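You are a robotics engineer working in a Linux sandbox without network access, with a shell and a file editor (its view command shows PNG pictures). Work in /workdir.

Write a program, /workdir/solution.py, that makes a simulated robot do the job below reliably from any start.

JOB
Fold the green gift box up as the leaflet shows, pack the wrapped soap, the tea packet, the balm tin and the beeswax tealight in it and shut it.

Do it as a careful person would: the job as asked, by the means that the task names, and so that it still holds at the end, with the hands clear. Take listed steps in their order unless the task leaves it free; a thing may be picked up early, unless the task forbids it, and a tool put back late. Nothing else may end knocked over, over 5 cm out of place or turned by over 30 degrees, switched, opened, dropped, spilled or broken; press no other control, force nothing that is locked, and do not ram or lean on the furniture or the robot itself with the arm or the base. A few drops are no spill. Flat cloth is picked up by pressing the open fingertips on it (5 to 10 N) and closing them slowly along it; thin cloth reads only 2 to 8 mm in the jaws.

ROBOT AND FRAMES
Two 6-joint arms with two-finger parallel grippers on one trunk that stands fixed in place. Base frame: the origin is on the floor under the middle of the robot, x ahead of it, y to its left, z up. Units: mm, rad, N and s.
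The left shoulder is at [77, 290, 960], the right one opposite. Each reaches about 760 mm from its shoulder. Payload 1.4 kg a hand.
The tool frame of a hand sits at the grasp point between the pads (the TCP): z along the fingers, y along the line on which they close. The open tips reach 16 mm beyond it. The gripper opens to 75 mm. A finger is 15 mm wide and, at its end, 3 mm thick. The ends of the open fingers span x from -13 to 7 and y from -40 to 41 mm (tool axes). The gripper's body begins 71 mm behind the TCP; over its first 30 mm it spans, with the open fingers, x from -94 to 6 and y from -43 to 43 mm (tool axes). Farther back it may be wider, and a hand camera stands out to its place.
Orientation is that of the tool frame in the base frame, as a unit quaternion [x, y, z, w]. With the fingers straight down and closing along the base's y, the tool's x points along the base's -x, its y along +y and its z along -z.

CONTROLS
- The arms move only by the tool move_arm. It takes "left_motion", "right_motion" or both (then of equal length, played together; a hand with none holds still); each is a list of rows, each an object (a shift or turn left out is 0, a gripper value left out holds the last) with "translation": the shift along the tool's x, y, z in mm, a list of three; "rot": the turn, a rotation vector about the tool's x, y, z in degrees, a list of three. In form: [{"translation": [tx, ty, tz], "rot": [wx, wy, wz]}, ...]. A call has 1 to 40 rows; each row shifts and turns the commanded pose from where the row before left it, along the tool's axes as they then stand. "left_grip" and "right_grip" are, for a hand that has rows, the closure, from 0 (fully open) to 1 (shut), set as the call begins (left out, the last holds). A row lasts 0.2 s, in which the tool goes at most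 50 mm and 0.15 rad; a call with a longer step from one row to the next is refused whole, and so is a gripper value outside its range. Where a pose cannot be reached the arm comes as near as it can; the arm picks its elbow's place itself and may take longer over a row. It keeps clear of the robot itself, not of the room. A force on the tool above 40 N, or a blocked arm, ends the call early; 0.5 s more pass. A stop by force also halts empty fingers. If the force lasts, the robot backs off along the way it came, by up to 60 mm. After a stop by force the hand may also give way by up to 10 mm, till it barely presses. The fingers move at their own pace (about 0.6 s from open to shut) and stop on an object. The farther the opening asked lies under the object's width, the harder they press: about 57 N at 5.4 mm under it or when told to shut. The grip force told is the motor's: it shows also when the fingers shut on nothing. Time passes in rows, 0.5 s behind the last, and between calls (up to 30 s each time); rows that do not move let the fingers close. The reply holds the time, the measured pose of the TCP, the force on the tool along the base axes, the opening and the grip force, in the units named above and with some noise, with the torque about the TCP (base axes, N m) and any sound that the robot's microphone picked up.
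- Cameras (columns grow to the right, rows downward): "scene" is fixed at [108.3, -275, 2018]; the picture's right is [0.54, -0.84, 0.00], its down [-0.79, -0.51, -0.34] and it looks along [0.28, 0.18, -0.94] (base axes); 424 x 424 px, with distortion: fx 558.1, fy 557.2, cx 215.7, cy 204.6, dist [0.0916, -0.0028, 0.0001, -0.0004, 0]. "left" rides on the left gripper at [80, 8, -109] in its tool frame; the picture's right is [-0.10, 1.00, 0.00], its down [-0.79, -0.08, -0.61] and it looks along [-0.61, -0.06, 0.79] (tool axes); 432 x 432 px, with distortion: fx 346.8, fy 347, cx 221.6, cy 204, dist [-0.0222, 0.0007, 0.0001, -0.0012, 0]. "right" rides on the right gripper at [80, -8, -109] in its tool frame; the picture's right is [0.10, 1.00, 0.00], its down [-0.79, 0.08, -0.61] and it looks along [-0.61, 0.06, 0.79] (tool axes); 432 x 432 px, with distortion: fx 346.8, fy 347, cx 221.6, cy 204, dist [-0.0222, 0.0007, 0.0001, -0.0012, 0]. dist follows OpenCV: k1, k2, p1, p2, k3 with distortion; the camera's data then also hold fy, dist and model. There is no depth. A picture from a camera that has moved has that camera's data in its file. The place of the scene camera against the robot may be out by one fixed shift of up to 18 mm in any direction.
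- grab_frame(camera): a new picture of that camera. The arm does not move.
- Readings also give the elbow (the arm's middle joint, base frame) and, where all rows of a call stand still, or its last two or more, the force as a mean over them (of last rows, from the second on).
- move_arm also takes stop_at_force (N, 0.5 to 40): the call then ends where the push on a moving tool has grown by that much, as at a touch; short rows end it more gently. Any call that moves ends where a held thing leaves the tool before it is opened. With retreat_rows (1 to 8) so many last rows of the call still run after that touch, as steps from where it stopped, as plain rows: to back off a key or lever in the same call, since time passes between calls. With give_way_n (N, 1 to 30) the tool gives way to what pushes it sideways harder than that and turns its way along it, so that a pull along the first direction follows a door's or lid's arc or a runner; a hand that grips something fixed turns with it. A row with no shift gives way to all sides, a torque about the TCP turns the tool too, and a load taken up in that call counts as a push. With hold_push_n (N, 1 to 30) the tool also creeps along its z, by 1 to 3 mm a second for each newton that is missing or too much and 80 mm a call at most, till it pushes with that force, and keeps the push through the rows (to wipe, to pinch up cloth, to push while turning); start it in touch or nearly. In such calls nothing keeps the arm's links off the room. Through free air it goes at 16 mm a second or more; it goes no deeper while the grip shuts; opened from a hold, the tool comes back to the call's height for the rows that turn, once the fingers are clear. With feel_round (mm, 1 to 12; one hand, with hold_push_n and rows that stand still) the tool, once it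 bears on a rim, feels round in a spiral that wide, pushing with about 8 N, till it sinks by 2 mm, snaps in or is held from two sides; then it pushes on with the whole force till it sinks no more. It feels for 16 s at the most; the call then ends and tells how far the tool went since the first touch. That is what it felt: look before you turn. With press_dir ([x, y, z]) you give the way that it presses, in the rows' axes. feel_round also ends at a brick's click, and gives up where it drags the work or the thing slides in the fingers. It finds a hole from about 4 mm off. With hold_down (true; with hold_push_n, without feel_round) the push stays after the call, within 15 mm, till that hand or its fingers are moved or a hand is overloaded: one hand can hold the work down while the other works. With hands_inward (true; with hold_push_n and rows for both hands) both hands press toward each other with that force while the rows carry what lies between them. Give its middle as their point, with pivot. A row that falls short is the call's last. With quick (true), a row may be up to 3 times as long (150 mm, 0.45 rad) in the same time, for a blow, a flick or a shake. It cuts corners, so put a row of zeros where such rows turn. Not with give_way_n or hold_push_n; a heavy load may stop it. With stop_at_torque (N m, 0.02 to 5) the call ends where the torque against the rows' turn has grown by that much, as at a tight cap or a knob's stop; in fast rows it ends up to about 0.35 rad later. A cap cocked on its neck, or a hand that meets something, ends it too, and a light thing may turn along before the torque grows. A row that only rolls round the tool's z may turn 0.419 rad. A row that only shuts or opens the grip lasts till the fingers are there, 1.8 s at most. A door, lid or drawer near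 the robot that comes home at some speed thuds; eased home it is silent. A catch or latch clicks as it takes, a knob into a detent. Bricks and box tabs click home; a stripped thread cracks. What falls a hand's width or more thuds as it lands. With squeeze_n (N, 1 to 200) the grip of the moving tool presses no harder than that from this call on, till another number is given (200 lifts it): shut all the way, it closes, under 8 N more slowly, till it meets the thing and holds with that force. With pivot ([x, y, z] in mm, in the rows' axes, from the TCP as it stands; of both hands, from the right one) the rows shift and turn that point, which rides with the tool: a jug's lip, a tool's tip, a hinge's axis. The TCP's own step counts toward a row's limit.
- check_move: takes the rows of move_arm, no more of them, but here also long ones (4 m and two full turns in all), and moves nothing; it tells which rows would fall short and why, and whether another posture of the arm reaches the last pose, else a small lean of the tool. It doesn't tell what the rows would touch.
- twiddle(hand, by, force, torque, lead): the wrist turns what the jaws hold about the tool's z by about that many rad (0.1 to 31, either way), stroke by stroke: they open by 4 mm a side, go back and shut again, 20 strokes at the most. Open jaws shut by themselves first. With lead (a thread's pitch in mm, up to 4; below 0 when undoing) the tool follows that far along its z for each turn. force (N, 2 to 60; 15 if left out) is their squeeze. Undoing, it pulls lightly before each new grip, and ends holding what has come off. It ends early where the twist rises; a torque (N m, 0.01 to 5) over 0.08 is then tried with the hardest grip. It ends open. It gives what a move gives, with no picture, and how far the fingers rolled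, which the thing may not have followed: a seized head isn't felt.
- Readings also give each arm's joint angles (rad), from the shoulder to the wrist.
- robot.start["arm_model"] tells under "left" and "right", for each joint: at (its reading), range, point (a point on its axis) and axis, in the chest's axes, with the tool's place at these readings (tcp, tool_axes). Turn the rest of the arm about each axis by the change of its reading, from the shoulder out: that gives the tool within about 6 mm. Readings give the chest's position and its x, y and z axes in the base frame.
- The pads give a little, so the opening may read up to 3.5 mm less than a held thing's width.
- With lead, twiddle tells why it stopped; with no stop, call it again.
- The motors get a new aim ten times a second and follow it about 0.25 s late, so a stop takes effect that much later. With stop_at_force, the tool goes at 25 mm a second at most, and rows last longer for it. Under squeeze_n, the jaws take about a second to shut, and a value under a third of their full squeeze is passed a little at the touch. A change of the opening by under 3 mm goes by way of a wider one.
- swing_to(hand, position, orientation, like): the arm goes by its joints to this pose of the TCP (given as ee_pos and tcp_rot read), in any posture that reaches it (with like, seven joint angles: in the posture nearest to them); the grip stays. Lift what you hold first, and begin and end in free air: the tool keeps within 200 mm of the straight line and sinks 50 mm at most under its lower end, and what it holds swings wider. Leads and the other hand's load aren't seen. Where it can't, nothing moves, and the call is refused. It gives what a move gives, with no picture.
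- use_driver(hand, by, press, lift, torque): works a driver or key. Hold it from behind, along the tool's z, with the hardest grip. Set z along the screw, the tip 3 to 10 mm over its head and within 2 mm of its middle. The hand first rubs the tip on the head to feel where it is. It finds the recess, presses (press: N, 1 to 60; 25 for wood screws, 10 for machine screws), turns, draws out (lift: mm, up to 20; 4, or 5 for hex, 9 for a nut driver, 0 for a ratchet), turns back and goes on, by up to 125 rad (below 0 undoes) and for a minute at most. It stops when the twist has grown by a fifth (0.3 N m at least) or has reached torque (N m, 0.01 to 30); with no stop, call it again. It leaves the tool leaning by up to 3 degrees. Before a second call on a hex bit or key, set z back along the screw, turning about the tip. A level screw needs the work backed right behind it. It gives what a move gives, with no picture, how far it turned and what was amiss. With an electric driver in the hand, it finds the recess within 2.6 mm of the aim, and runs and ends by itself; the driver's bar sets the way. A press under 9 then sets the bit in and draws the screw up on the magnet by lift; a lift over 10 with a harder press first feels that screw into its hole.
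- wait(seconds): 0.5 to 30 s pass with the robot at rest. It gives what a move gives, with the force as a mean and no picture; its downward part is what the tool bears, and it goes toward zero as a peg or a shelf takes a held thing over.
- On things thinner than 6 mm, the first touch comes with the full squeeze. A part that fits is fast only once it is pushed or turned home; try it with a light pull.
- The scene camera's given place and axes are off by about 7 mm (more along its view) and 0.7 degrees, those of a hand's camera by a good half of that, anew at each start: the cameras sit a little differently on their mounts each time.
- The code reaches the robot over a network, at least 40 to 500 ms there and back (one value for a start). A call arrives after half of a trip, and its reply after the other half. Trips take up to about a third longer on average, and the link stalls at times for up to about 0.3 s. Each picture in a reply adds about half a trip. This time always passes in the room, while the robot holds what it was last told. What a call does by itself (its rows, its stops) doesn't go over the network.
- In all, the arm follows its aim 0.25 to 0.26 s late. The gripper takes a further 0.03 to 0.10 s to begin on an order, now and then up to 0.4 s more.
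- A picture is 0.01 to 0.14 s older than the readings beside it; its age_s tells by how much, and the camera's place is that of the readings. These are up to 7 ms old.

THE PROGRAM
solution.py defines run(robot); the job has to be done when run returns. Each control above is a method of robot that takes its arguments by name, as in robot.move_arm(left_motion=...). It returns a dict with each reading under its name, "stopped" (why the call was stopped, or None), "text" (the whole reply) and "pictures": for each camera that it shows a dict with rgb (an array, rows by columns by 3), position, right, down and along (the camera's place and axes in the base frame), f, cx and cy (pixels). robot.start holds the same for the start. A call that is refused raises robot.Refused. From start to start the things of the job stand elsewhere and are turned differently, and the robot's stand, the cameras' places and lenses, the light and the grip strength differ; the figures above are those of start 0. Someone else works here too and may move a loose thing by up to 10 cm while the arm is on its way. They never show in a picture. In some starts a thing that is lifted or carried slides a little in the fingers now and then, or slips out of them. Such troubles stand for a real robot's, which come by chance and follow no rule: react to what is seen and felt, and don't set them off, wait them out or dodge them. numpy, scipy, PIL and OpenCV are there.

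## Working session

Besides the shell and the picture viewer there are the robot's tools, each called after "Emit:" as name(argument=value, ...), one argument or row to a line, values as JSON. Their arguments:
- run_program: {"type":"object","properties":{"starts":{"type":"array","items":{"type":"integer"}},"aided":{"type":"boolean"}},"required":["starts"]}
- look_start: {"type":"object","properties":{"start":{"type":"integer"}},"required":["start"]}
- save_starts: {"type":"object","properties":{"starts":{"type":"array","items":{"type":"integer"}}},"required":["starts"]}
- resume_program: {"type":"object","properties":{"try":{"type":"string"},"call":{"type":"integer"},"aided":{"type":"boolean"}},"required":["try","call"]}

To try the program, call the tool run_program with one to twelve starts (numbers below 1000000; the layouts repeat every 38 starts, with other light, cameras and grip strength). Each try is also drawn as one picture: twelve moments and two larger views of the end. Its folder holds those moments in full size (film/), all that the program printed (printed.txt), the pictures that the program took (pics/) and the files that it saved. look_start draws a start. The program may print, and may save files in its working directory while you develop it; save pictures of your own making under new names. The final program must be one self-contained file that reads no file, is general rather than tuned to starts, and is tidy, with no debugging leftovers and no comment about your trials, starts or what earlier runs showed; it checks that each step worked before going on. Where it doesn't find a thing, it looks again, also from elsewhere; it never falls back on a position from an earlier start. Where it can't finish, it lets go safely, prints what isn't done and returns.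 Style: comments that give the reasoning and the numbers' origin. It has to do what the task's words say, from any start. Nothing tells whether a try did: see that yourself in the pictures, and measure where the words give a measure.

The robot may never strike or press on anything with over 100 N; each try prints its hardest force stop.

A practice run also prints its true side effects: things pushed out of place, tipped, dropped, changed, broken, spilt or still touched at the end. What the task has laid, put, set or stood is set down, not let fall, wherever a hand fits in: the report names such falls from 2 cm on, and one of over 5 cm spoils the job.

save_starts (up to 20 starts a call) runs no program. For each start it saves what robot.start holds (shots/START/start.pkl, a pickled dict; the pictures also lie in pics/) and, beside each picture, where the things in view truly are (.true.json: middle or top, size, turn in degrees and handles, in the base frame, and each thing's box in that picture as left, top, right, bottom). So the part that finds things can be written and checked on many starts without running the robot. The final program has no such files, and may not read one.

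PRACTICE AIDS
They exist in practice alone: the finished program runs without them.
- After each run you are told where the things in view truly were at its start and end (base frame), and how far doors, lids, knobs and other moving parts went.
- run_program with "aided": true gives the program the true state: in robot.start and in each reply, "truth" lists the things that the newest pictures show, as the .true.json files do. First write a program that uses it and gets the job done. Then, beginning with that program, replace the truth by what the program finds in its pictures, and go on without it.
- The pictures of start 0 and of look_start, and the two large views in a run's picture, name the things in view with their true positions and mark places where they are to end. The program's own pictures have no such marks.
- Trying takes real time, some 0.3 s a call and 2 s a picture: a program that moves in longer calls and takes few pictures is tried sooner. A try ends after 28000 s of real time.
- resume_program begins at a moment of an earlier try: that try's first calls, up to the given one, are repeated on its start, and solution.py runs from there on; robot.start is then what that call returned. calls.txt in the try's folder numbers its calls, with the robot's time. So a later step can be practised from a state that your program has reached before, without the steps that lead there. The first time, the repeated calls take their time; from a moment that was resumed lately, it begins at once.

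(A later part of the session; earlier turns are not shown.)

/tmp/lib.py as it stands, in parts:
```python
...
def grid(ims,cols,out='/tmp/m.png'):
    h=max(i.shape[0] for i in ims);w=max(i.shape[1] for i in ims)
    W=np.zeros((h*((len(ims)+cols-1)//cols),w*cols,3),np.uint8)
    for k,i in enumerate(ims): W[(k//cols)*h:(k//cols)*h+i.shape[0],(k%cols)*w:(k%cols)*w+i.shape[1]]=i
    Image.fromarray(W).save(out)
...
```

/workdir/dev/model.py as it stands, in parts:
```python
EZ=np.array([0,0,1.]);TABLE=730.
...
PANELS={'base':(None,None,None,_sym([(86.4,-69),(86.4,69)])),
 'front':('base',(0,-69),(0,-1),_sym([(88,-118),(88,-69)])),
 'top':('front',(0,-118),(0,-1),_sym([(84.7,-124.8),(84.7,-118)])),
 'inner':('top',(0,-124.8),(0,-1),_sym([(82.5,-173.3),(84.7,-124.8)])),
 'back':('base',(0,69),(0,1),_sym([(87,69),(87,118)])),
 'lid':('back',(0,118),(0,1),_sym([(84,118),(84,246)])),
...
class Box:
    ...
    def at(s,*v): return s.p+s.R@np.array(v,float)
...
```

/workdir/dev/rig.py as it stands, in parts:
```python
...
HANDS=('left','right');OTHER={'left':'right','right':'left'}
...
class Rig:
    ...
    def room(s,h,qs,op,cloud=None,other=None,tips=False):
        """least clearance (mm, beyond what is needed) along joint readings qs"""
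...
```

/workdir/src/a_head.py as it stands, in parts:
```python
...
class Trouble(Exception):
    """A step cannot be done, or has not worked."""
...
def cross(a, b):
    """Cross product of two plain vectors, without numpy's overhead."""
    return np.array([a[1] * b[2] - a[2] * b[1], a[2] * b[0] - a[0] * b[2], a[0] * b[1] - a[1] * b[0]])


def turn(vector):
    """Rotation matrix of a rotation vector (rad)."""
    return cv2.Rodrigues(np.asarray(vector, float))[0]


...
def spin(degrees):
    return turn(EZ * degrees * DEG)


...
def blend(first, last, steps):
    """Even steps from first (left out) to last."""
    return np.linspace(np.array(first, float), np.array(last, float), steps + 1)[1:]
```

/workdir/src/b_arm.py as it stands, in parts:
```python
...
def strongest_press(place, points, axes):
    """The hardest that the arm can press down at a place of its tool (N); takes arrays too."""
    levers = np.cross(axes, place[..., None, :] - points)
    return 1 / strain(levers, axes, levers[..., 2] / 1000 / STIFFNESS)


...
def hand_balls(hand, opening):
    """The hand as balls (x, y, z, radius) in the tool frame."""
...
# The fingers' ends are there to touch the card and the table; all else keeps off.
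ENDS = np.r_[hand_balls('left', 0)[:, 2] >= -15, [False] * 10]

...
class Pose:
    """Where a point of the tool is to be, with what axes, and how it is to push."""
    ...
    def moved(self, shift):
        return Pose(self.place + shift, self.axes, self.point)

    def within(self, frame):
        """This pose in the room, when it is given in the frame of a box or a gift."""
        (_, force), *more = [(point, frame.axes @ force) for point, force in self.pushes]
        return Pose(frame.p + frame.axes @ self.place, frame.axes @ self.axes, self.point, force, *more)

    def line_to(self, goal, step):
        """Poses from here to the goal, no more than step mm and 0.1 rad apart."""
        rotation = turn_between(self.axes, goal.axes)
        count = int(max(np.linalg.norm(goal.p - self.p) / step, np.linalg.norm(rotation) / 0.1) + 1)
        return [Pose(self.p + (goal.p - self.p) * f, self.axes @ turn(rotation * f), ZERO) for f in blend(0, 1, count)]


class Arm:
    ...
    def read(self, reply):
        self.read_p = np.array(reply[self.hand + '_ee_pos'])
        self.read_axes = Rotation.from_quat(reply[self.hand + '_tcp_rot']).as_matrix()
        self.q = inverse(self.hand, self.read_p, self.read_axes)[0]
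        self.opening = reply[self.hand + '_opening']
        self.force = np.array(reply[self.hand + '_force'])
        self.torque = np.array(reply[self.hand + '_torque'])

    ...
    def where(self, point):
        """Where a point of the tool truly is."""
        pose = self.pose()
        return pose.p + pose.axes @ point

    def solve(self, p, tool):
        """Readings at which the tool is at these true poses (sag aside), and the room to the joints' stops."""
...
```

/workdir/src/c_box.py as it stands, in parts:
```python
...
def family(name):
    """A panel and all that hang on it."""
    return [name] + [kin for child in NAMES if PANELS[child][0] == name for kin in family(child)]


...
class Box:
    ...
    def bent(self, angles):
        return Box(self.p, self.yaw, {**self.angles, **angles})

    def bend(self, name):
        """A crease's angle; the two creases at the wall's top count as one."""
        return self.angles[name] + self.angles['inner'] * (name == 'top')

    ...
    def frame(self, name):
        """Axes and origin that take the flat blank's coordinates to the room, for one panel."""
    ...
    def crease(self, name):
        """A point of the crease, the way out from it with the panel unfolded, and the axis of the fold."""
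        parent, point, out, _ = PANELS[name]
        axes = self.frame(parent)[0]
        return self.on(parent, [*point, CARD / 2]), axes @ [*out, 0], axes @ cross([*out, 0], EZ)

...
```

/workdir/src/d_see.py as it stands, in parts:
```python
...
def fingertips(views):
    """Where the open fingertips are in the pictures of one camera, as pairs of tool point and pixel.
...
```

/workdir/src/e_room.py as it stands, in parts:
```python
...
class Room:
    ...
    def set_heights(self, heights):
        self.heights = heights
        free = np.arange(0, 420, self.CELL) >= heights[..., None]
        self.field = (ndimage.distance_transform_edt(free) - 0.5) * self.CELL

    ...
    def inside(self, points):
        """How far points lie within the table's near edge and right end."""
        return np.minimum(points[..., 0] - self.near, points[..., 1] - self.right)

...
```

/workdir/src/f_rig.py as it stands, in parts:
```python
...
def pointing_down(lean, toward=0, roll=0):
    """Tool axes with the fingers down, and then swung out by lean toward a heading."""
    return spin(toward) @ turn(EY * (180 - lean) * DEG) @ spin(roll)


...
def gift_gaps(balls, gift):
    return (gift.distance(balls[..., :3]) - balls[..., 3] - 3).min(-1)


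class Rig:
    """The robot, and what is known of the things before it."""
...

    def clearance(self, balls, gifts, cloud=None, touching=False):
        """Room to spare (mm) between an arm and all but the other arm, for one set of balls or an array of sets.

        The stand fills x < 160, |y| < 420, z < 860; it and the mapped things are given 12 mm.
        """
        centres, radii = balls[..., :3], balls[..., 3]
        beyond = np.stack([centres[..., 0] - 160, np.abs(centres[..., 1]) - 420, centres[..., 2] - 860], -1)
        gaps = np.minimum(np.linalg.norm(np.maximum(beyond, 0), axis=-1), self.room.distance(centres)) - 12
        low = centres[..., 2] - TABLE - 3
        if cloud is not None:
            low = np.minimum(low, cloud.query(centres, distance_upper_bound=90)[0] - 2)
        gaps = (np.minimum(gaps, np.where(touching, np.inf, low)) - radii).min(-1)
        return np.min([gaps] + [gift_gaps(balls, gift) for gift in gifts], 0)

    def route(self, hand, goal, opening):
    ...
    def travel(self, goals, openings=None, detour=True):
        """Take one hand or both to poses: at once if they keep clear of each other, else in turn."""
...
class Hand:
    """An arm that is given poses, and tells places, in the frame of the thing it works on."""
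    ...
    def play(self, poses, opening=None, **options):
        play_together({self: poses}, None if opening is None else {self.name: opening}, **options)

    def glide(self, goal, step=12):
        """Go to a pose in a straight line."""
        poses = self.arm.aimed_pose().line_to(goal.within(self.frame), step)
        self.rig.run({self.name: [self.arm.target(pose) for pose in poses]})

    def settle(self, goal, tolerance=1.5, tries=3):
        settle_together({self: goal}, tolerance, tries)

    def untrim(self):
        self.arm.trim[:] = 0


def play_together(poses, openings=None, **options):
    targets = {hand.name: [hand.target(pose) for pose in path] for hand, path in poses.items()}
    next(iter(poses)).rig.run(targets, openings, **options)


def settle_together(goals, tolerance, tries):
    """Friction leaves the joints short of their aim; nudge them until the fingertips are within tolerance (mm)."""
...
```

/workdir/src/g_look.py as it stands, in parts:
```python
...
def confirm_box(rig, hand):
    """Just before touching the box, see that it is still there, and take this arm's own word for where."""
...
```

```bash
cd /workdir; cat > src/h_plan.py <<'E'

# ---------------------------------------------------------------- choosing how to do a step

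AMPLE = 15.0  # mm of clearance beyond which more is no better
Plan = namedtuple('Plan', 'score hand way other_way balls')
NO_PLAN = Plan(-40.0, None, None, None, None)


def worth(margin):
    """What a clearance counts for; eating into the safety margins counts three times."""
    return np.minimum(margin, AMPLE) + 2 * np.minimum(margin, 0)


class Part:
    """One hand's part in a step: the ways to do it, each with a cost and key poses in the box's frame.

    The hand is to keep clear of the cloud, and to be able to press down with `need` (N).
    """

    def __init__(self, ways, costs, keys, opening, cloud, need=None, shortlist=40):
        self.ways, self.costs, self.opening, self.shortlist = ways, np.array(costs), opening, shortlist
        self.p, self.axes = (np.array([[getattr(pose, field) for pose in row] for row in keys]) for field in ('p', 'axes'))
        self.need = None if need is None else np.broadcast_to(need, len(ways))
        balls = np.vstack([hand_balls('left', opening)[~ENDS[:-10]], hand_balls('right', opening)[8]])
        centres = balls[:, :3] @ np.swapaxes(self.axes, -1, -2) + self.p[..., None, :]
        gaps = np.minimum(centres[..., 2] - 3, cKDTree(cloud).query(centres, distance_upper_bound=52)[0] - 2)
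        self.margins = (gaps - balls[:, 3]).min((1, 2))

    def reach(self, rig, hand, boxes, ways):
        """Poses, joints, margins and costs of some ways with the box at these places, as far as the arm alone tells."""
        p = np.concatenate([box.p + self.p[ways] @ box.axes.T for box in boxes], 1)
        axes = np.concatenate([box.axes @ self.axes[ways] for box in boxes], 1)
        _, slack, points, joint_axes = rig.arms[hand].solve(p, axes)
        margins, costs = np.minimum(self.margins[ways], (slack.min(1) - 0.08) * 120), self.costs[ways]
        if self.need is not None:
            tips = p + axes @ TIP
            margins = np.minimum(margins, rig.room.inside(tips).min(1) - 5)
            costs = costs + 40 * np.maximum(0, 1 - strongest_press(tips, points, joint_axes).min(1) / self.need[ways])
        return p, axes, points, margins, costs

    def rate(self, rig, hand, boxes, gifts):
        """The most promising ways, with their margins, costs and balls."""
        ways = np.nonzero(self.margins > -8)[0]
        p, axes, points, margins, costs = self.reach(rig, hand, boxes, ways)
        best = np.argsort(costs - worth(margins))
        best = best[margins[best] > -8][:self.shortlist]
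        balls = rig.arms[hand].balls(p[best], axes[best], points[best], self.opening)
        margins = np.minimum(margins[best], rig.clearance(balls, gifts, touching=True).min(1))
        return [self.ways[k] for k in ways[best]], margins, costs[best], balls


def low_corner(axes):
    """x of that corner of a fingertip which meets a level surface first."""
    return -5 * np.clip(axes[2, 0] / 0.1, -1, 1)


# How a holding hand may lean, toward which heading, and rolled by how much.
STANCES = list(product((10, 18, 25, 32, 40, 48), range(0, 360, 30), (0, 45, -45, 90, -90)))
STANCE_AXES = [pointing_down(*stance) for stance in STANCES]


def holding(spots, cloud):
    """The part of a hand that presses the card down, on one of some spots given as (need, x, y, z)."""
    ways = [(spot[1:], k) for spot in spots for k in range(len(STANCES))]
    needs = np.repeat([spot[0] for spot in spots], len(STANCES))
    costs = 0.05 * np.array([STANCES[k][0] for _, k in ways]) + 40 * np.maximum(0, 1 - Hold.FORCE / needs)
    keys = [[Pose((x, y, z + lift), STANCE_AXES[k]) for lift in (0, 50)] for (x, y, z), k in ways]
    return Part(ways, costs, keys, 0, cloud, np.minimum(needs, Hold.FORCE), shortlist=300)


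class Hold(Hand):
    """A hand that presses the card on the table with its shut fingertips."""

    FORCE = 20.0

    def __init__(self, rig, name, way):
        super().__init__(rig, name, rig.box)
        self.spot, self.axes, self.force = np.array(way[0], float), STANCE_AXES[way[1]], self.FORCE
        self.corner = np.array([low_corner(self.axes), 0, 16])

    def pose(self, height, share=0):
        return Pose(self.spot + EZ * height, self.axes, self.corner, -EZ * self.force * share)

    def landing(self):
        return [self.pose(height) for height in (38, 26, 16, 10, 6, 3, 0, -2)]

    def press(self):
        poses = self.landing()
        while True:
            try:
                return self.play(poses + [self.pose(0, share) for share in blend(0, 1, 5)])
            except Stopped:  # the arm counts as blocked a little sooner in some postures
                poses, self.force = [], 0.8 * self.force
                if self.force < 10:
                    raise

    def release(self):
        self.play([self.pose(0, share) for share in (0.6, 0.3, 0)] + [self.pose(height) for height in (10, 30, 50, 70)])


class Step:
    """Something done to the box by a working hand, mostly with the other one's help.

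    A step is laid out in the box's own frame, so it can be tried for size wherever the box may stand.
    """

    help = None  # the other hand's part
    meetings = {0: slice(None)}  # for key poses of the helper, those of the worker that must clear them
    footing = ()  # places that must have the table under them

    def __init__(self, box, name):
        self.box, self.name, self.label = Box(ZERO, 0, box.angles), name, type(self).__name__ + ' ' + name

    def mismatch(self, way, other_ways):
        """Cost of combining a way with each of the helper's."""
        return 0

    def stands(self, rig, box):
        return all(rig.room.inside(box.at(*point)) > 0 for point in self.footing)

    def plan(self, rig, boxes, gifts):
        """The best pair of ways with the box at these places; ways that were tried before count less."""
        best = NO_PLAN
        for hand in HANDS * self.stands(rig, boxes[0]):
            ways, margins, costs, balls = self.work.rate(rig, hand, boxes, gifts)
            costs = costs + [5 * rig.tried[self.label, hand, way] for way in ways]
            helper = None
            for k in np.argsort(costs - worth(margins)):
                if worth(margins[k]) - costs[k] <= best.score:
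                    break
                if not self.help:
                    best = Plan(worth(margins[k]) - costs[k], hand, ways[k], None, balls[k])
                    break
                helper = helper or self.help.rate(rig, OTHER[hand], boxes, gifts)
                other_ways, other_margins, other_costs, other_balls = helper
                if not other_ways:
                    break
                cost = costs[k] + other_costs + self.mismatch(ways[k], other_ways)
                margin = np.minimum(other_margins, margins[k])
                order = np.argsort(cost - worth(margin))
                for some in np.split(order, range(20, len(order), 20)):
                    if worth(margin[some[0]]) - cost[some[0]] <= best.score:
                        break
                    # The robot stops arms that come within about 30 mm of each other.
                    gaps = [self.gaps(other_balls[some, theirs], balls[k, own]) - 30 for theirs, own in self.meetings.items()]
                    scores = worth(np.minimum(margin[some], np.min(gaps, 0))) - cost[some]
                    if scores.max() > best.score:
                        j = some[scores.argmax()]
                        best = Plan(scores.max(), hand, ways[k], other_ways[j], np.vstack([balls[k], other_balls[j]]))
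        return best

    @staticmethod
    def gaps(sets, balls):
        balls = balls.reshape(-1, 4)
        nearest = (cdist(sets[..., :3].reshape(-1, 3), balls[:, :3]) - balls[:, 3]).min(1)
        return (nearest.reshape(len(sets), -1) - sets[..., 3]).min(1)

    def take_up(self, rig, plan, hover, opening):
        """Bring the hands over their places, look once more, and have the helper hold the card down."""
        other = OTHER[plan.hand]
        waiting = Hold(rig, other, plan.other_way).pose(50).within(rig.box) if self.help else HOME[other]
        rig.travel({plan.hand: hover.within(rig.box), other: waiting}, {plan.hand: opening, other: 0})
        confirm_box(rig, plan.hand)
        hold = self.help and Hold(rig, other, plan.other_way)
        if hold:
            hold.press()
        return Hand(rig, plan.hand, rig.box), hold
E
cat > src/i_fold.py <<'E'

# ---------------------------------------------------------------- folding

# A crease that has been bent to an angle springs back to 0.62 of what lay beyond 13 degrees.
# So each panel is folded well past the upright, and then stands by itself.
def rest_angle(bent_to):
    return 0.62 * (bent_to - 13)


# For each kind of panel: its length from the crease, the moment at which that
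# crease yields (N mm), and where along the crease a hand may work.
FOLDS = {'side': (49.6, 170, (0, -35, 35)), 'wing': (42, 150, (0, -15, 15)), 'flap': (41.5, 200, (0, -35, 35)),
         'top': (55.3, 220, (0,)), 'front': (50.5, 230, (0,))}
FLIPS = (1, -1)  # the two ways round that the hand can be


def straddle(out, flip, lean, tilt):
    """Fingers down and closing along `out`; lean turns the tool about that line, tilt lifts the outer finger."""
    upright = np.column_stack([cross(EZ, flip * out), flip * out, -EZ])
    return turn(cross(out, EZ) * tilt * DEG) @ turn(out * lean * DEG) @ upright


def hold_spots(box, name):
    """Where the card can be held down while a panel is worked, as (need, x, y, z).

    The need (N) keeps the box from sliding, at a friction of 0.5, and from lifting behind the finger.
    """
    if name.startswith('wing'):
        spots = [(18, -32 * PANELS[name][2][0], y) for y in (140, 165, 195, 225)]
    elif name.startswith('side'):
        spots = [(18, x, y) for x in (-45, 0, 45) for y in (-50, 0, 50)] + [(23, 0, 95), (23, 0, -95)]
    elif name == 'top':
        spots = [(15, 0, 0), (15, 0, 25), (18, 0, 95), (20, 0, 140)]
    elif name == 'front':
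        spots = [(15, x, y) for x in (-35, 0, 35) for y in (-10, 5, 20)]
    elif name == 'inner':
        spots = [(14, 0, 30), (18, 0, 95), (19, 0, 110)]
    elif name == 'back':
        spots = [(1100 / (69 + y), x, y) for x in (-20, 0, 20) for y in (-20, -5, 10)]
    elif is_locked(box):
        return [(10, x, -65, 53) for x in (-50, 0, 50)] + [(10, x, -20, CARD) for x in (-40, 40)]
    else:
        spots = [(10, 0, y) for y in (10, 95, -95, 170, 220)]
    return [(*spot, CARD) for spot in spots if lies_flat(box, spot[2])]


def lies_flat(box, y):
    """Whether the card's middle strip lies on the table at y."""
    return all(box.angles[name] < 6 for name, beyond in (('front', y < -69), ('back', y > 69), ('lid', y > 118)) if beyond)


def is_locked(box):
    return box.angles['front'] > 82 and box.bend('top') > 160


class PanelStep(Step):
    """A step that turns a panel about a crease that lies on the table."""

    def __init__(self, box, name):
        super().__init__(box, name)
        self.length, self.moment, self.spots = FOLDS[name.rstrip('+-')]
        self.crease, self.out, self.along = self.box.crease(name)
        self.start = self.box.bend(name)

    def axes_and_corner(self, flip, lean, tilt):
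        return straddle(self.out, flip, lean, tilt), low_corner(straddle(self.out, flip, lean, 0))


class Lever(PanelStep):
    """Lever a flat panel up with one hand: one fingertip pins the card, the other grips the panel's edge and rises."""

    def __init__(self, box, name):
        super().__init__(box, name)
        self.opening, play = (75, 4.5) if self.length > 45 else (70, 6.5)
        self.pin = self.crease * [1, 1, 0] - self.out * (self.opening + 1.5 - self.length * cos(self.start) - play)
        self.result = {name: 53 if name == 'flap' else 20}
        self.footing = [self.pin]
        ways = list(product(self.spots, FLIPS, (0, 15, -15, 25, -25, 35, -35)))
        keys = [[self.pose(way, 0), self.pose(way, 28, opening=62), self.pose(way, 0, 50)] for way in ways]
        self.work = Part(ways, [0.1 * abs(lean) + 0.05 * abs(spot) for spot, _, lean in ways], keys, 70,
                         self.box.cloud([name]), need=24)

    def pose(self, way, tilt, height=0, force=0, opening=None):
        spot, flip, lean = way
        axes, corner = self.axes_and_corner(flip, lean, tilt)
        point = [corner, -flip * ((opening or self.opening) / 2 + 1.5), 16]
        return Pose(self.pin + self.along * spot + EZ * (CARD + height), axes, point, -EZ * force)

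    def perform(self, rig, plan):
        way = plan.way
        level = -np.arcsin(CARD / self.opening) / DEG - 0.3  # both tips down: one on the card, one on the table
        hand, _ = self.take_up(rig, plan, self.pose(way, level, 50), self.opening)
        hand.glide(self.pose(way, level, 8))
        hand.settle(self.pose(way, level, 6))
        state = (level, 24, self.opening)  # tilt, force, opening
        hand.play([self.pose(way, level, height) for height in (4, 2, 0, -2, -3)]
                  + [self.pose(way, level, 0, 24 * share) for share in (0.25, 0.5, 0.75, 1, 1)])

        def rock(tilt, force=24, opening=None, grip=None, pace=3, **options):
            nonlocal state
            goal = (tilt, force, opening or hand.arm.opening)
            steps = blend(state, goal, int(max(3, abs(tilt - state[0]) / pace)))
            hand.play([self.pose(way, tilt, 0, force, opening) for tilt, force, opening in steps], grip, **options)
            state = goal
            dbg_at(rig, 'rock %.0f op %.1f' % (tilt, hand.arm.opening), self.name)  #DBG

        # Take the weight off the outer finger, or friction keeps it from closing.
        for _ in range(4):
            pin = self.pose(way, level).point + [0, way[1] * 1.5, 0]
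            lever = hand.arm.where(ZERO) - hand.arm.where(pin)
            if (hand.arm.torque + cross(lever, hand.arm.force) / 1000) @ rig.box.axes @ self.along < 0.6:
                break
            level += 0.5
            rock(level)
        # Each stroke takes the panel a little farther.
        for stroke, top in enumerate((22, 28, 28, 28)):
            rock(level, opening=hand.arm.opening - 6, grip=0, squeeze_n=13)
            rock(level)
            rock(top)
            slipped = hand.arm.opening < self.length - 6
            state = (top, 24, hand.arm.opening)
            rock(top, opening=self.opening, grip=self.opening, squeeze_n=200)
            if slipped or stroke == 3:
                break
            rock(level, 20, pace=4)
            crept = hand.where(self.pose(way, level).point) - self.pose(way, level).place
            self.pin = self.pin + 0.7 * crept * [1, 1, 0]
        hand.play([self.pose(way, top, 0, 24 * share) for share in (0.6, 0.3, 0)]
                  + [self.pose(way, top, height) for height in (10, 30, 50, 70)])


class Overfold(PanelStep):
    """Push a panel up and over with the shut fingertips, while the other hand holds the card down."""

    def __init__(self, box, name, end):
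        super().__init__(box, name)
        self.end, self.flat = end, self.start < 7
        self.depth = min(11, self.length * sin(self.start) - 1)  # of the fingertips below the panel's edge
        self.before = self.tip(self.start, self.depth) + [14, 1]
        kin = ['front', 'top', 'inner', 'tab+', 'tab-'] if name in ('top', 'front') else [name]
        self.result = {name: rest_angle(end)}
        if name == 'top':
            self.result = {'front': box.angles['front'], 'top': rest_angle(end), 'inner': 0}
        elif name == 'front':
            self.result['top'] = 72
        elif name.startswith('side'):  # its ears catch on the base as it goes over
            self.result.update({ear + name[-1]: box.angles[ear + name[-1]] or -15 for ear in ('front ear', 'back ear')})
        if self.start < 20:
            self.footing = [self.crease + self.out * (self.length + 20) + self.along * spot for spot in self.spots]
        angles = [self.start, max(self.start, 60), min(100, end), end]
        ways = list(product(self.spots, FLIPS, (0, 15, -15, 30, -30), (-10, -3, 4, 10) if self.flat else (-20, -10, -3, 6)))
        places = [self.before + [0, 50], self.before] + [self.tip(angle, self.depth) for angle in angles[1:]]
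        self.work = Part(ways, [0.04 * abs(spot) + 0.1 * abs(lean) + 0.2 * abs(tilt + 5) for spot, _, lean, tilt in ways],
                         [[self.pose(way, place) for place in places] for way in ways], 0, self.box.cloud(kin), shortlist=60)
        self.help = holding(hold_spots(box, name), np.vstack([self.box.bent({name: angle}).cloud() for angle in angles]))

    def tip(self, angle, depth):
        """Where the fingertips are, out from the crease and above it, with the panel at an angle."""
        if angle <= 90:
            return np.array([self.length * cos(angle) + 1, self.length * sin(angle) - depth])
        return (self.length - 11) * np.array([cos(angle - 2.5), sin(angle - 2.5)])

    def pose(self, way, place, force=ZERO):
        spot, flip, lean, tilt = way
        axes, corner = self.axes_and_corner(flip, lean, tilt)
        return Pose(self.crease + self.along * spot + self.out * place[0] + EZ * place[1], axes, [corner, -2 * flip, 16], force)

    def slant(self, way, spots):
        """How far the line from a hold to the panel's edge runs askew."""
        line = self.crease + self.along * way[0] + self.out * self.length - spots
        return line @ self.along / (line @ self.out)

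    def mismatch(self, way, other_ways):
        # The box swivels about a hold that is out of line with the push.
        return 60 * np.maximum(0, np.abs(self.slant(way, np.array([spot for spot, _ in other_ways]))) - 0.12)

    def perform(self, rig, plan):
        way, start, depth = plan.way, self.start, self.depth
        lift = self.moment / self.length
        outward = self.out + self.along * self.slant(way, np.array(plan.other_way[0]))

        def radial(angle):
            return outward * cos(angle) + EZ * sin(angle)

        hand, hold = self.take_up(rig, plan, self.pose(way, self.before + [0, 50]), 0)
        hand.glide(self.pose(way, self.before + [0, 4]))
        hand.settle(self.pose(way, self.before + [0, 3]), 2.5)
        if self.flat:
            if not any(self.raise_edge(hand, way, radial) for _ in range(3)):
                raise Trouble('the fingers slip off the edge of the ' + self.name)
            start, depth = 13, self.length * sin(13) - 1

        def push(angle):
            force = radial(angle + 90) * lift * min(1, (angle - start) / 20) - radial(angle) * 4.5 * np.clip((85 - angle) / 45, 0, 1)
            return self.pose(way, self.tip(angle, depth), force)

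        hand.glide(self.pose(way, self.tip(start, depth)), 5)
        poses = [self.pose(way, self.tip(start, depth), -self.out * force) for force in (1.5, 3, 4.5, 4.5)]
        angle = start
        for goal in sorted({min(goal, self.end) for goal in (65, 100, 130, 180) if goal > start}):
            hand.play(poses + [push(a) for a in blend(angle, goal, int((goal - angle) / 7) + 1)])
            angle, poses = goal, []
            if angle > 70:
                hand.settle(push(angle), *((1.5, 5) if angle == self.end else (4, 1)))
            dbg_at(rig, 'push %d %s' % (angle, hand.where(push(angle).point) - push(angle).place), self.name)  #DBG
        # Follow the panel back as it springs, so that it does not flick the box about.
        hand.untrim()
        hand.play([self.pose(way, self.tip(angle - back, depth), radial(angle - back + 90) * lift * max(0, 1 - back / 50))
                   for back in range(5, 70, 10)]
                  + [self.pose(way, self.tip(angle - 70, depth) + [8, height]) for height in (20, 45)])
        hold.release()

    def raise_edge(self, hand, way, radial):
        """Press on a flat panel's edge, and take it up by friction until it stays open enough to get under."""
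        length, top = self.length, 55 if self.name == 'top' else 40
        lift = self.moment / length
        squeeze = max(6.5, lift / 0.7 + 1)  # the pads hold on card at a friction of about 0.8

        def tip():
            offset = hand.where(self.pose(way, ZERO).point) - self.crease
            return np.array([offset @ self.out, offset[2]])

        approach = ((10, 0), (7, 1), (4, 2), (1, 2), (1, 4), (1, squeeze), (1, squeeze))
        hand.play([self.pose(way, [length + 10, z]) for z in (1, -1, -3)]
                  + [self.pose(way, [length + gap, -1.5], -EZ * 4 - radial(0) * force) for gap, force in approach])
        felt = np.array([tip()[0] - length - 1, 0])  # where the edge truly is
        hand.play([self.pose(way, self.tip(angle, 1.5) + felt, radial(angle + 90) * lift * min(1, angle / 12) - radial(angle) * squeeze)
                   for angle in [*range(0, top + 1, 4), top]])
        on_arc = abs(np.linalg.norm(tip() - felt) - length) < 6
        dbg_at(hand.rig, 'edge %.1f lifted %s %s' % (felt[0], tip() - felt, on_arc), self.name)  #DBG
        edge = self.tip(top, 1.5)
        away = self.pose(way, edge + [22, 0])
        hand.play([self.pose(way, edge + felt, radial(top + 90) * lift * f - radial(top) * squeeze * f * f) for f in (0.6, 0.3, 0)]
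                  + [self.pose(way, edge + [10, 0]), away] + away.line_to(self.pose(way, [length + 12, 3]), 10))
        hand.settle(self.pose(way, [length + 12, 2]), 2)
        return on_arc


class FoldEar(Step):
    """Pinch an ear of a standing side from above, and swing it in about its upright crease."""

    def __init__(self, box, name, end):
        super().__init__(box, name)
        self.side, self.start, self.end = PANELS[name][0], box.angles[name], end
        self.result = {self.side: box.angles[self.side], name: rest_angle(end - 3)}
        angles = np.linspace(self.start, end, 6)
        ways = list(product(FLIPS, (0, 12, 24, 36, -12, -24), (-30, 10, 25)))
        keys = [[self.pose(way, self.start, 50), *(self.pose(way, angle) for angle in angles), self.pose(way, 85, 50)] for way in ways]
        self.work = Part(ways, [0.1 * abs(lean) + 0.1 * max(ahead - self.start, 0) for _, lean, ahead in ways],
                         keys, 20, self.box.cloud([name]))
        self.help = holding(hold_spots(box, name), np.vstack([self.box.bent({name: angle}).cloud() for angle in angles]))

    def pose(self, way, angle, back=0):
        """lean is within the ear's plane; to spare the wrist's range, the hand may begin turned ahead of the ear."""
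        flip, lean, ahead = way
        up, out = EX * PANELS[self.side][2][0], EY * PANELS[self.name][2][1]
        axes, origin = self.box.bent({self.side: 88, self.name: angle}).frame(self.name)
        fingers, across = -(up * cos(lean) + out * sin(lean)), flip * (out * cos(lean) - up * sin(lean))
        tool = spin(up[0] * out[1] * max(ahead - angle, 0)) @ axes @ np.column_stack([across, cross(fingers, across), fingers])
        pinch = up * 116 + out * (111 if flip > 0 else 102) + EZ * CARD / 2
        return Pose(origin + axes @ pinch - tool[:, 2] * back, tool)

    def perform(self, rig, plan):
        way, angle = plan.way, self.start
        hand, hold = self.take_up(rig, plan, self.pose(way, angle, 50), 45)
        hand.settle(self.pose(way, angle, 35), 3)
        hand.glide(self.pose(way, angle), 10)
        hand.settle(self.pose(way, angle), 2)
        hand.play([self.pose(way, angle)] * 4, 0, squeeze_n=40)
        dbg_at(rig, 'pinched %.1f' % hand.arm.opening, self.name)  #DBG
        if not 1 < hand.arm.opening < 6:
            raise Trouble('the %s is not in the fingers' % self.name)
        for goal in (45, 90, self.end):
            if goal > angle + 10:
                hand.play([self.pose(way, a) for a in blend(angle, goal, int((goal - angle) / 6) + 1)])
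                angle = goal
                hand.settle(self.pose(way, angle), 3, 2 if angle == self.end else 1)
        dbg_at(rig, 'swung', self.name, self.side)  #DBG
        hand.untrim()
        hand.play([self.pose(way, a) for a in np.arange(angle - 6, 87, -6)])
        hand.play([self.pose(way, 88, back) for back in (0, 0, 0, 10, 25, 45, 60)], 22, squeeze_n=200)
        hold.release()


class RollIn(PanelStep):
    """Stand the front wall up, roll the inner wall down over the ears, and squeeze its tabs into the slots.

    One open hand does it all: its outer finger backs the front wall, its inner one works the inner wall.
    """

    LOCKED = {'side+': 90, 'side-': 90, 'front ear+': 90, 'front ear-': 90, 'front': 89, 'top': 88, 'inner': 92}

    def __init__(self, box):
        super().__init__(box, 'front')
        self.result = self.LOCKED
        self.before = self.tip(self.start) + [24, 0]
        ways = list(product(FLIPS, (0, 15, -15, 25, -25)))
        places = [self.before + [0, 70], self.before, self.tip(self.start), self.tip(60), self.tip(90)]
        keys = [[self.pose(way, place) for place in places] + [self.pose(way, [2, 12], 0)] for way in ways]
        self.work = Part(ways, [0.1 * abs(lean) for _, lean in ways], keys, 50, self.box.cloud(family('front')))
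        self.help = holding(hold_spots(box, 'inner'), self.box.cloud())

    def tip(self, angle):
        """The outer fingertip against the front wall, a little under its top."""
        height = np.interp(angle, [min(self.start, 80), 90], [self.length * sin(min(self.start, 60)) - 8, 38])
        return np.array([(height * cos(angle) + 1.5) / sin(angle), height])

    def pose(self, way, place, tilt=33, opening=JAWS, force=ZERO):
        axes, corner = self.axes_and_corner(*way, -tilt)
        return Pose(self.crease + self.out * place[0] + EZ * place[1], axes, [corner, way[0] * opening / 2, 16], force)

    def perform(self, rig, plan):
        way, out = plan.way, self.out

        def push(angle):
            share = (angle - self.start) / max(90 - self.start, 1)
            return self.pose(way, self.tip(angle), force=(-out - EZ * (angle - self.start) / 100) * 6.5 * share)

        def inner_tip():
            return hand.where([0, -way[0] * hand.arm.opening / 2, 16])[2] - self.crease[2]

        hand, hold = self.take_up(rig, plan, self.pose(way, self.before + [0, 70]), JAWS)
        hand.glide(self.pose(way, self.before))
        hand.settle(self.pose(way, self.before), 2.5)
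        hand.glide(self.pose(way, self.tip(self.start)), 5)
        hand.play([push(angle) for angle in blend(self.start, 90, 8)])
        hand.settle(push(90), 2)
        dbg_at(rig, 'upright', 'front', 'top', 'inner', 'front ear+', 'front ear-', 'side+', 'side-')  #DBG
        # With the jaws at 36 mm the inner finger lies on the inner wall, with leverage to spare.
        width, height = 36, self.tip(90)[1]
        hand.play([self.pose(way, [1, height], 33, JAWS + (width - JAWS) * f, -out * 6.5 - EZ * 2) for f in (0.2, 0.55, 0.9, 1, 1)], width)
        if hand.arm.opening > width + 4:
            raise Trouble('the inner wall has caught between the fingers')
        hand.untrim()
        force, tilt, last = 3, 33, inner_tip()
        for _ in range(14):
            force, tilt = min(force + 2.5, 20), max(0, tilt - 8)
            aim = np.clip(last - 12 - width * sin(tilt), 12, height)
            hand.play([self.pose(way, [1, aim], tilt, width, -out * 3 - EZ * force)] * 3)
            force -= 2.5 * (inner_tip() < last - 4)  # no harder while it gives
            last = inner_tip()
            dbg_at(rig, 'down %.0f N tip %.0f' % (force, last), 'front', 'top', 'inner', 'front ear+', 'front ear-')  #DBG
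            if last < 17:
                break
        else:
            raise Trouble('the inner wall does not go down')
        # The two walls together are 9 mm thick.
        hand.play([self.pose(way, [1.5, 12], 0, width + (9 - width) * f) for f in (0.15, 0.4, 0.65, 0.9, 1, 1, 1)], 0, squeeze_n=25)
        hand.play([self.pose(way, [1.5, 12], 0, 9)] * 4, 0, squeeze_n=200)
        dbg_at(rig, 'squeezed %.1f' % hand.arm.opening, 'front', 'top', 'inner')  #DBG
        hand.play([self.pose(way, [1.5 + 8 * f, 12], 0, 9 + 16 * f) for f in (0.5, 1, 1)], 25)
        dbg_at(rig, 'opened', 'front', 'top', 'inner')  #DBG
        hand.play([self.pose(way, [9.5, z], 0, 25) for z in (25, 45, 70, 90)])
        hold.release()


LEANS = list(product(FLIPS, (0, 15, -15, 30, -30)))


def outside(box, name, y, **angles):
    """The middle of a panel's outer face at y of the blank, with these creases bent."""
    return box.bent(angles).on(name, [0, y, -1])


class StandBack(Step):
    """Lift the lid by its flap, go under it with the shut fingers, and push the back wall upright."""

    def __init__(self, box):
        super().__init__(box, 'back')
        self.back, self.lid = box.angles['back'], box.angles['lid']
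        self.flat = self.back + self.lid < 14
        self.result = {'back': 42, 'lid': 5}
        keys = [[self.under(way, 0, 90), self.under(way, 0), self.under(way, 0.5), self.under(way, 1)]
                + [self.at_flap(way, 0, 40), self.at_flap(way, 1)] * self.flat for way in LEANS]
        self.work = Part(LEANS, [0.1 * abs(lean) for _, lean in LEANS], keys, 0, self.box.cloud(family('back')))
        self.help = holding(hold_spots(box, 'back'), np.vstack([self.box.bent(self.raised(f)).cloud() for f in (0, 0.5, 1)]))

    def raised(self, f):
        back, lid = (10, 8) if self.flat else (self.back, self.lid)
        return {'back': back + (93 - back) * f, 'lid': lid + (20 - lid) * min(1, 2 * f)}

    def under(self, way, f, away=0, force=ZERO):
        place = outside(self.box, 'lid', 165 - 25 * min(1, 2 * f), **self.raised(f)) + (EY + 0.1 * EZ) * away
        return Pose(place, straddle(EY, *way, 10 * f - 62), force=force)

    def at_flap(self, way, f, away=0, force=ZERO):
        place = outside(self.box, 'flap', 256, back=self.back + (32 - self.back) * f, lid=self.lid + (20 - self.lid) * f)
        return Pose(place + EY * away, straddle(EY, *way, -55), force=force)

    def perform(self, rig, plan):
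        way = plan.way
        first = self.at_flap(way, 0, 45) if self.flat else self.under(way, 0, 160)
        hand, hold = self.take_up(rig, plan, first.moved(EZ * 50), 0)
        hand.glide(first)
        if self.flat:
            def lifting(f):
                along, up = EY * cos(52 * f) + EZ * sin(52 * f), EZ * cos(52 * f) - EY * sin(52 * f)
                return self.at_flap(way, f, 0, up * 1.5 * min(1, 4 * f) - along * 3.5)

            # Once lifted, the lid stays some 25 mm off the table at its end.
            hand.settle(self.at_flap(way, 0, 40), 2.5)
            hand.glide(self.at_flap(way, 0), 8)
            hand.play([lifting(f) for f in [*np.linspace(0, 1, 14), 1, 1]])
            dbg_at(rig, 'lifted', 'back', 'lid', 'flap')  #DBG
            hand.play([lifting(f) for f in (0.85, 0.7, 0.55, 0.45)] + [self.at_flap(way, 0.4, away) for away in (10, 25, 45)])
            hand.glide(self.under(way, 0, 125))
            dbg_at(rig, 'behind', 'back', 'lid', 'flap')  #DBG

        def push(f):
            return self.under(way, f, 0, (EZ * (1 - f) - EY * (0.3 + f)) * 3)

        hand.glide(self.under(way, 0, 70))
        hand.play([self.under(way, 0.25 * f, (70 + 30 * f) * (1 - f)) for f in np.linspace(0, 1, 9)]
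                  + [push(f) for f in blend(0.25, 1, 14)])
        hand.settle(push(1), 3, 2)
        dbg_at(rig, 'up', 'back', 'lid', 'flap')  #DBG
        hand.untrim()
        hand.play([self.under(way, f) for f in (0.85, 0.7, 0.55, 0.45)] + [self.under(way, 0.4, away) for away in (20, 45, 70, 100)])
        hold.release()


class Shut(Step):
    """One open hand brings the lid over from behind; the other braces the box and tucks the flap in."""

    meetings = {0: 3, 1: 4}

    def __init__(self, box):
        super().__init__(box, 'lid')
        self.back, self.lid, self.flap = (box.angles[name] for name in ('back', 'lid', 'flap'))
        self.result = {'back': 90, 'lid': 92, 'flap': 86}
        costs, cloud = [0.2 * abs(lean) for _, lean in LEANS], ZERO[None]
        self.work = Part(LEANS, costs, [[self.behind(way, self.back, self.lid, 85, 48, away=away) for away in (50, 0)]
                                        + [self.behind(way, 90, 15, 85, 48)] + [self.astride(way, lid) for lid in (63, 76, 90)]
                                        for way in LEANS], JAWS, cloud)
        self.help = Part(LEANS, costs, [[self.tuck(way, *key) for key in ((-55, 58, 4), (-53, 40, 12), (-71, 45, 35), (-105, 80, 0))]
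                                        for way in LEANS], 0, cloud)

    def behind(self, way, back, lid, reach, tilt, forward=0, down=0, brace=0, away=0):
        """The upper fingertip on the lid, reach mm from its crease; the lower one may push the back wall with brace."""
        place = outside(self.box, 'lid', 118 + reach, back=back, lid=lid) + (EY + 0.3 * EZ) * away
        return Pose(place, straddle(EY, *way, -tilt), [0, -way[0] * 38.5, 16], -EY * forward - EZ * down,
                    (np.array([0, way[0] * 37.5, 16]), -EY * brace))

    def astride(self, way, lid, down=3.5, brace=0):
        """The upper fingertip on the lid, and the lower one behind the upright back wall, 39 mm up."""
        def span(reach):
            return outside(self.box, 'lid', 118 + reach, back=90, lid=lid) - [0, 71, 39]

        reach = brentq(lambda r: np.linalg.norm(span(r)) - 76, 40, 90)
        return self.behind(way, 90, lid, reach, np.arctan2(span(reach)[2], -span(reach)[1]) / DEG, 0, down, brace)

    def tuck(self, way, y, z, tilt, push=0, down=0):
        return Pose([0, y, z], straddle(EY, *way, tilt), [0, way[0] * 3, 16], EY * push - EZ * down)

    def flap_edge(self, flap):
        """y and z for fingertips that reach 12 mm below the flap's edge, with the lid at 63 degrees."""
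        return outside(self.box, 'flap', 287.5, back=90, lid=63, flap=flap)[1:] - [0, 12]

    def perform(self, rig, plan):
        way, front = plan.way, plan.other_way
        start = self.behind(way, self.back, self.lid, 85, 48, away=50)
        goals = {plan.hand: start.moved(EZ * 20), OTHER[plan.hand]: self.tuck(front, -100, 80, 35)}
        rig.travel({name: goal.within(rig.box) for name, goal in goals.items()}, {plan.hand: JAWS, OTHER[plan.hand]: 0})
        confirm_box(rig, OTHER[plan.hand])
        closer, tucker = (Hand(rig, name, rig.box) for name in goals)

        def both(steps):
            play_together(dict(zip((closer, tucker), zip(*steps))))
            dbg_at(rig, 'upper %s tuck %s' % (closer.where([0, -way[0] * 38.5, 16])[1:], tucker.where([0, front[0] * 3, 16])[1:]), 'back', 'lid', 'flap')  #DBG

        def folding(flap):
            force, f = min(6, 2 + (flap - self.flap) / 7), (flap - self.flap) / (108 - self.flap)
            return self.astride(way, 63, 3, force), self.tuck(front, *self.flap_edge(flap), 4 * f, force)

        tucker.glide(self.tuck(front, -76, 45, 35))
        tucker.settle(self.tuck(front, -72, 45, 35), 2)
        closer.glide(self.behind(way, self.back, self.lid, 85, 48))
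        # The back wall comes up against the ears, and then the lid folds over; the front is braced meanwhile.
        both([(self.behind(way, back, lid, 85, 48, 1.5 * f, 1.5 * f), self.tuck(front, -71, 45, 35, f))
              for back, lid, f in blend((self.back, self.lid, 0), (90, 15, 1), 10)])
        both([(self.behind(way, 90, lid, reach, tilt, 2, down), self.tuck(front, -71, 45, 35, 2))
              for lid, reach, tilt, down in blend((15, 85, 48, 2), (42, 72, 42, 3.5), 7)])
        tucker.untrim()
        both([(self.behind(way, 90, 42, 72, 42, forward, 3.5), self.tuck(front, y, z, tilt))
              for forward, y, z, tilt in blend((1, -71, 45, 35), (0, -115, 70, 25), 4)])
        both([(self.astride(way, lid), self.tuck(front, -115, z, tilt)) for lid, z, tilt in blend((45, 70, 25), (63, 80, 0), 6)])
        # With the lid at 63 degrees, the flap's edge clears the front wall as it is folded under.
        y, z = self.flap_edge(self.flap)
        settle_together({closer: self.astride(way, 63), tucker: self.tuck(front, y - 12, z, 0)}, 2, 3)
        both([(self.astride(way, 63, 3.5, force), self.tuck(front, y - gap, z, 0, force)) for gap, force in ((8, 0), (4, 0), (0, 1), (0, 2))])
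        both([folding(flap) for flap in blend(self.flap, (self.flap + 108) / 2, 5)])
        both([folding(flap) for flap in blend((self.flap + 108) / 2, 108, 5)])
        settle_together(dict(zip((closer, tucker), folding(108))), 2, 3)
        # The fingers guide the flap down behind the front wall, and slip out as the lid comes home.
        both([(self.astride(way, lid, down, 5), self.tuck(front, y, z, tilt, 5, 1))
              for lid, down, y, z, tilt in blend((63, 3, *self.flap_edge(108), 4), (75, 7, -52, 36, 12), 7)])
        both([(self.astride(way, lid, down, force), self.tuck(front, y, z, 12, force))
              for lid, down, force, y, z in blend((75, 9, 5, -52, 36), (82, 13, 2, -57, 50), 5)])
        both([(self.astride(way, lid, 13, force), self.tuck(front, y, z, 12))
              for lid, force, y, z in blend((82, 2, -57, 50), (86, 0, -100, 90), 5)])
        closer.untrim()
        closer.play([self.astride(way, 90, down) for down in (12, 13, 13, 13)])
        closer.play([self.astride(way, 90, down) for down in (10, 5, 0)]
                    + [self.astride(way, 90).moved((EZ + EY / 3) * z) for z in (5, 12, 25, 45, 70, 100)])
E
```

```text
(no output)
```

```bash
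cd /workdir; python3 - <<'E'
s=open('src/f_rig.py').read()
s=s.replace("def clearance(self, balls, gifts, cloud=None, touching=False):","def clearance(self, balls, gifts, cloud=None):")
s=s.replace('''        low = centres[..., 2] - TABLE - 3
        if cloud is not None:
            low = np.minimum(low, cloud.query(centres, distance_upper_bound=90)[0] - 2)
        gaps = (np.minimum(gaps, np.where(touching, np.inf, low)) - radii).min(-1)
        return np.min([gaps] + [gift_gaps(balls, gift) for gift in gifts], 0)
''','''        if cloud is not None:
            gaps = np.min([gaps, centres[..., 2] - TABLE - 3, cloud.query(centres, distance_upper_bound=90)[0] - 2], 0)
        return np.min([(gaps - radii).min(-1)] + [gift_gaps(balls, gift) for gift in gifts], 0)
''').replace("        The stand fills x < 160, |y| < 420, z < 860; it and the mapped things are given 12 mm.\n","        The stand fills x < 160, |y| < 420, z < 860; it and the mapped things are given 12 mm.\n        Table and box count only when the box's cloud is given.\n")
open('src/f_rig.py','w').write(s)
s=open('src/h_plan.py').read()
s=s.replace(", touching=True","").replace("~ENDS[:-10]","~ENDS")
open('src/h_plan.py','w').write(s)
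s=open('src/b_arm.py').read()
s=s.replace("ENDS = np.r_[hand_balls('left', 0)[:, 2] >= -15, [False] * 10]","ENDS = hand_balls('left', 0)[:, 2] >= -15")
open('src/b_arm.py','w').write(s)
E
cat > /tmp/p1.py <<'E'
exec(open('/tmp/lib.py').read())
def dbg(*a): pass
class RB: start=pickle.load(open('/workdir/shots/19/start.pkl','rb'))
rig=Rig(RB);rig.room.near,rig.room.right=150,-600;rig.room.set_heights(0*rig.room.heights+np.where(rig.room.grid[...,0]>950,100,0))
B=Box([400,-100],0);S=[]
def add(s):
    global B;S.append(s);B=B.bent(s.result)
t=time.time()
for n in('side+','side-'): add(Overfold(B,n,152))
for n in('front ear+','front ear-'): add(FoldEar(B,n,150))
for n in('back ear+','back ear-'): add(FoldEar(B,n,165))
add(Overfold(B,'top',155));add(Overfold(B,'front',90));add(RollIn(B))
for n in('wing+','wing-'): add(Lever(B,n));add(Overfold(B,n,158))
add(Lever(B,'flap'));add(StandBack(B));add(Shut(B))
print('build',time.time()-t)
xs=range(260,561,60);ys=range(-280,121,50);yaws=(-30,0,30);part=int(sys.argv[1]);R={}
for k,s in enumerate(S):
    if k%2!=part: continue
    t=time.time()
    R[k]=s.label,np.array([[[s.plan(rig,[Box([x,y],w)],[]).score for y in ys] for w in yaws] for x in xs])
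    print(s.label,'%.3f s'%((time.time()-t)/R[k][1].size),flush=True)
pickle.dump(R,open(f'/tmp/p1_{part}.pkl','wb'))
E
(timeout 560 python3 /tmp/p1.py 0 & timeout 560 python3 /tmp/p1.py 1; wait)
```

```text
build 8.127851486206055
Overfold side+ 0.832 s
FoldEar front ear+ 0.074 s
FoldEar back ear+ 0.108 s
build 8.02936601638794
Overfold side- 1.090 s
Overfold top 0.108 s
RollIn front 0.039 s
FoldEar front ear- 0.150 s
FoldEar back ear- 0.069 s
Overfold front 0.243 s
Lever wing+ 0.006 s
Lever wing- 0.006 s
Lever flap 0.006 s
Shut lid 0.006 s
Overfold wing+ 0.630 s
Overfold wing- 0.845 s
StandBack back 0.009 s
```

```bash
cd /workdir; cat > /tmp/p2.py <<'E'
import pickle,numpy as np,matplotlib
matplotlib.use('Agg');import matplotlib.pyplot as P
R={**pickle.load(open('/tmp/p1_0.pkl','rb')),**pickle.load(open('/tmp/p1_1.pkl','rb'))}
f,A=P.subplots(8,6,figsize=(18,15))
for k in sorted(R):
    for w in range(3):
        a=A[k%8,(k//8)*3+w];M=R[k][1][::-1,w,::-1];a.imshow(M,vmin=-25,vmax=15,cmap='RdYlGn');a.set_title('%s yaw %d'%(R[k][0],(-30,0,30)[w]),fontsize=10)
        a.set_xticks(range(9),range(120,-281,-50),fontsize=7);a.set_yticks(range(6),range(560,259,-60),fontsize=7)
        for (i,j),v in np.ndenumerate(M):
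            if v>-40: a.text(j,i,'%d'%v,ha='center',va='center',fontsize=8)
P.tight_layout();P.savefig('/tmp/m.png',dpi=90)
E
python3 /tmp/p2.py
```

```text
Traceback (most recent call last):
  File "/tmp/p2.py", line 1, in <module>
    import pickle,numpy as np,matplotlib
ModuleNotFoundError: No module named 'matplotlib'
```

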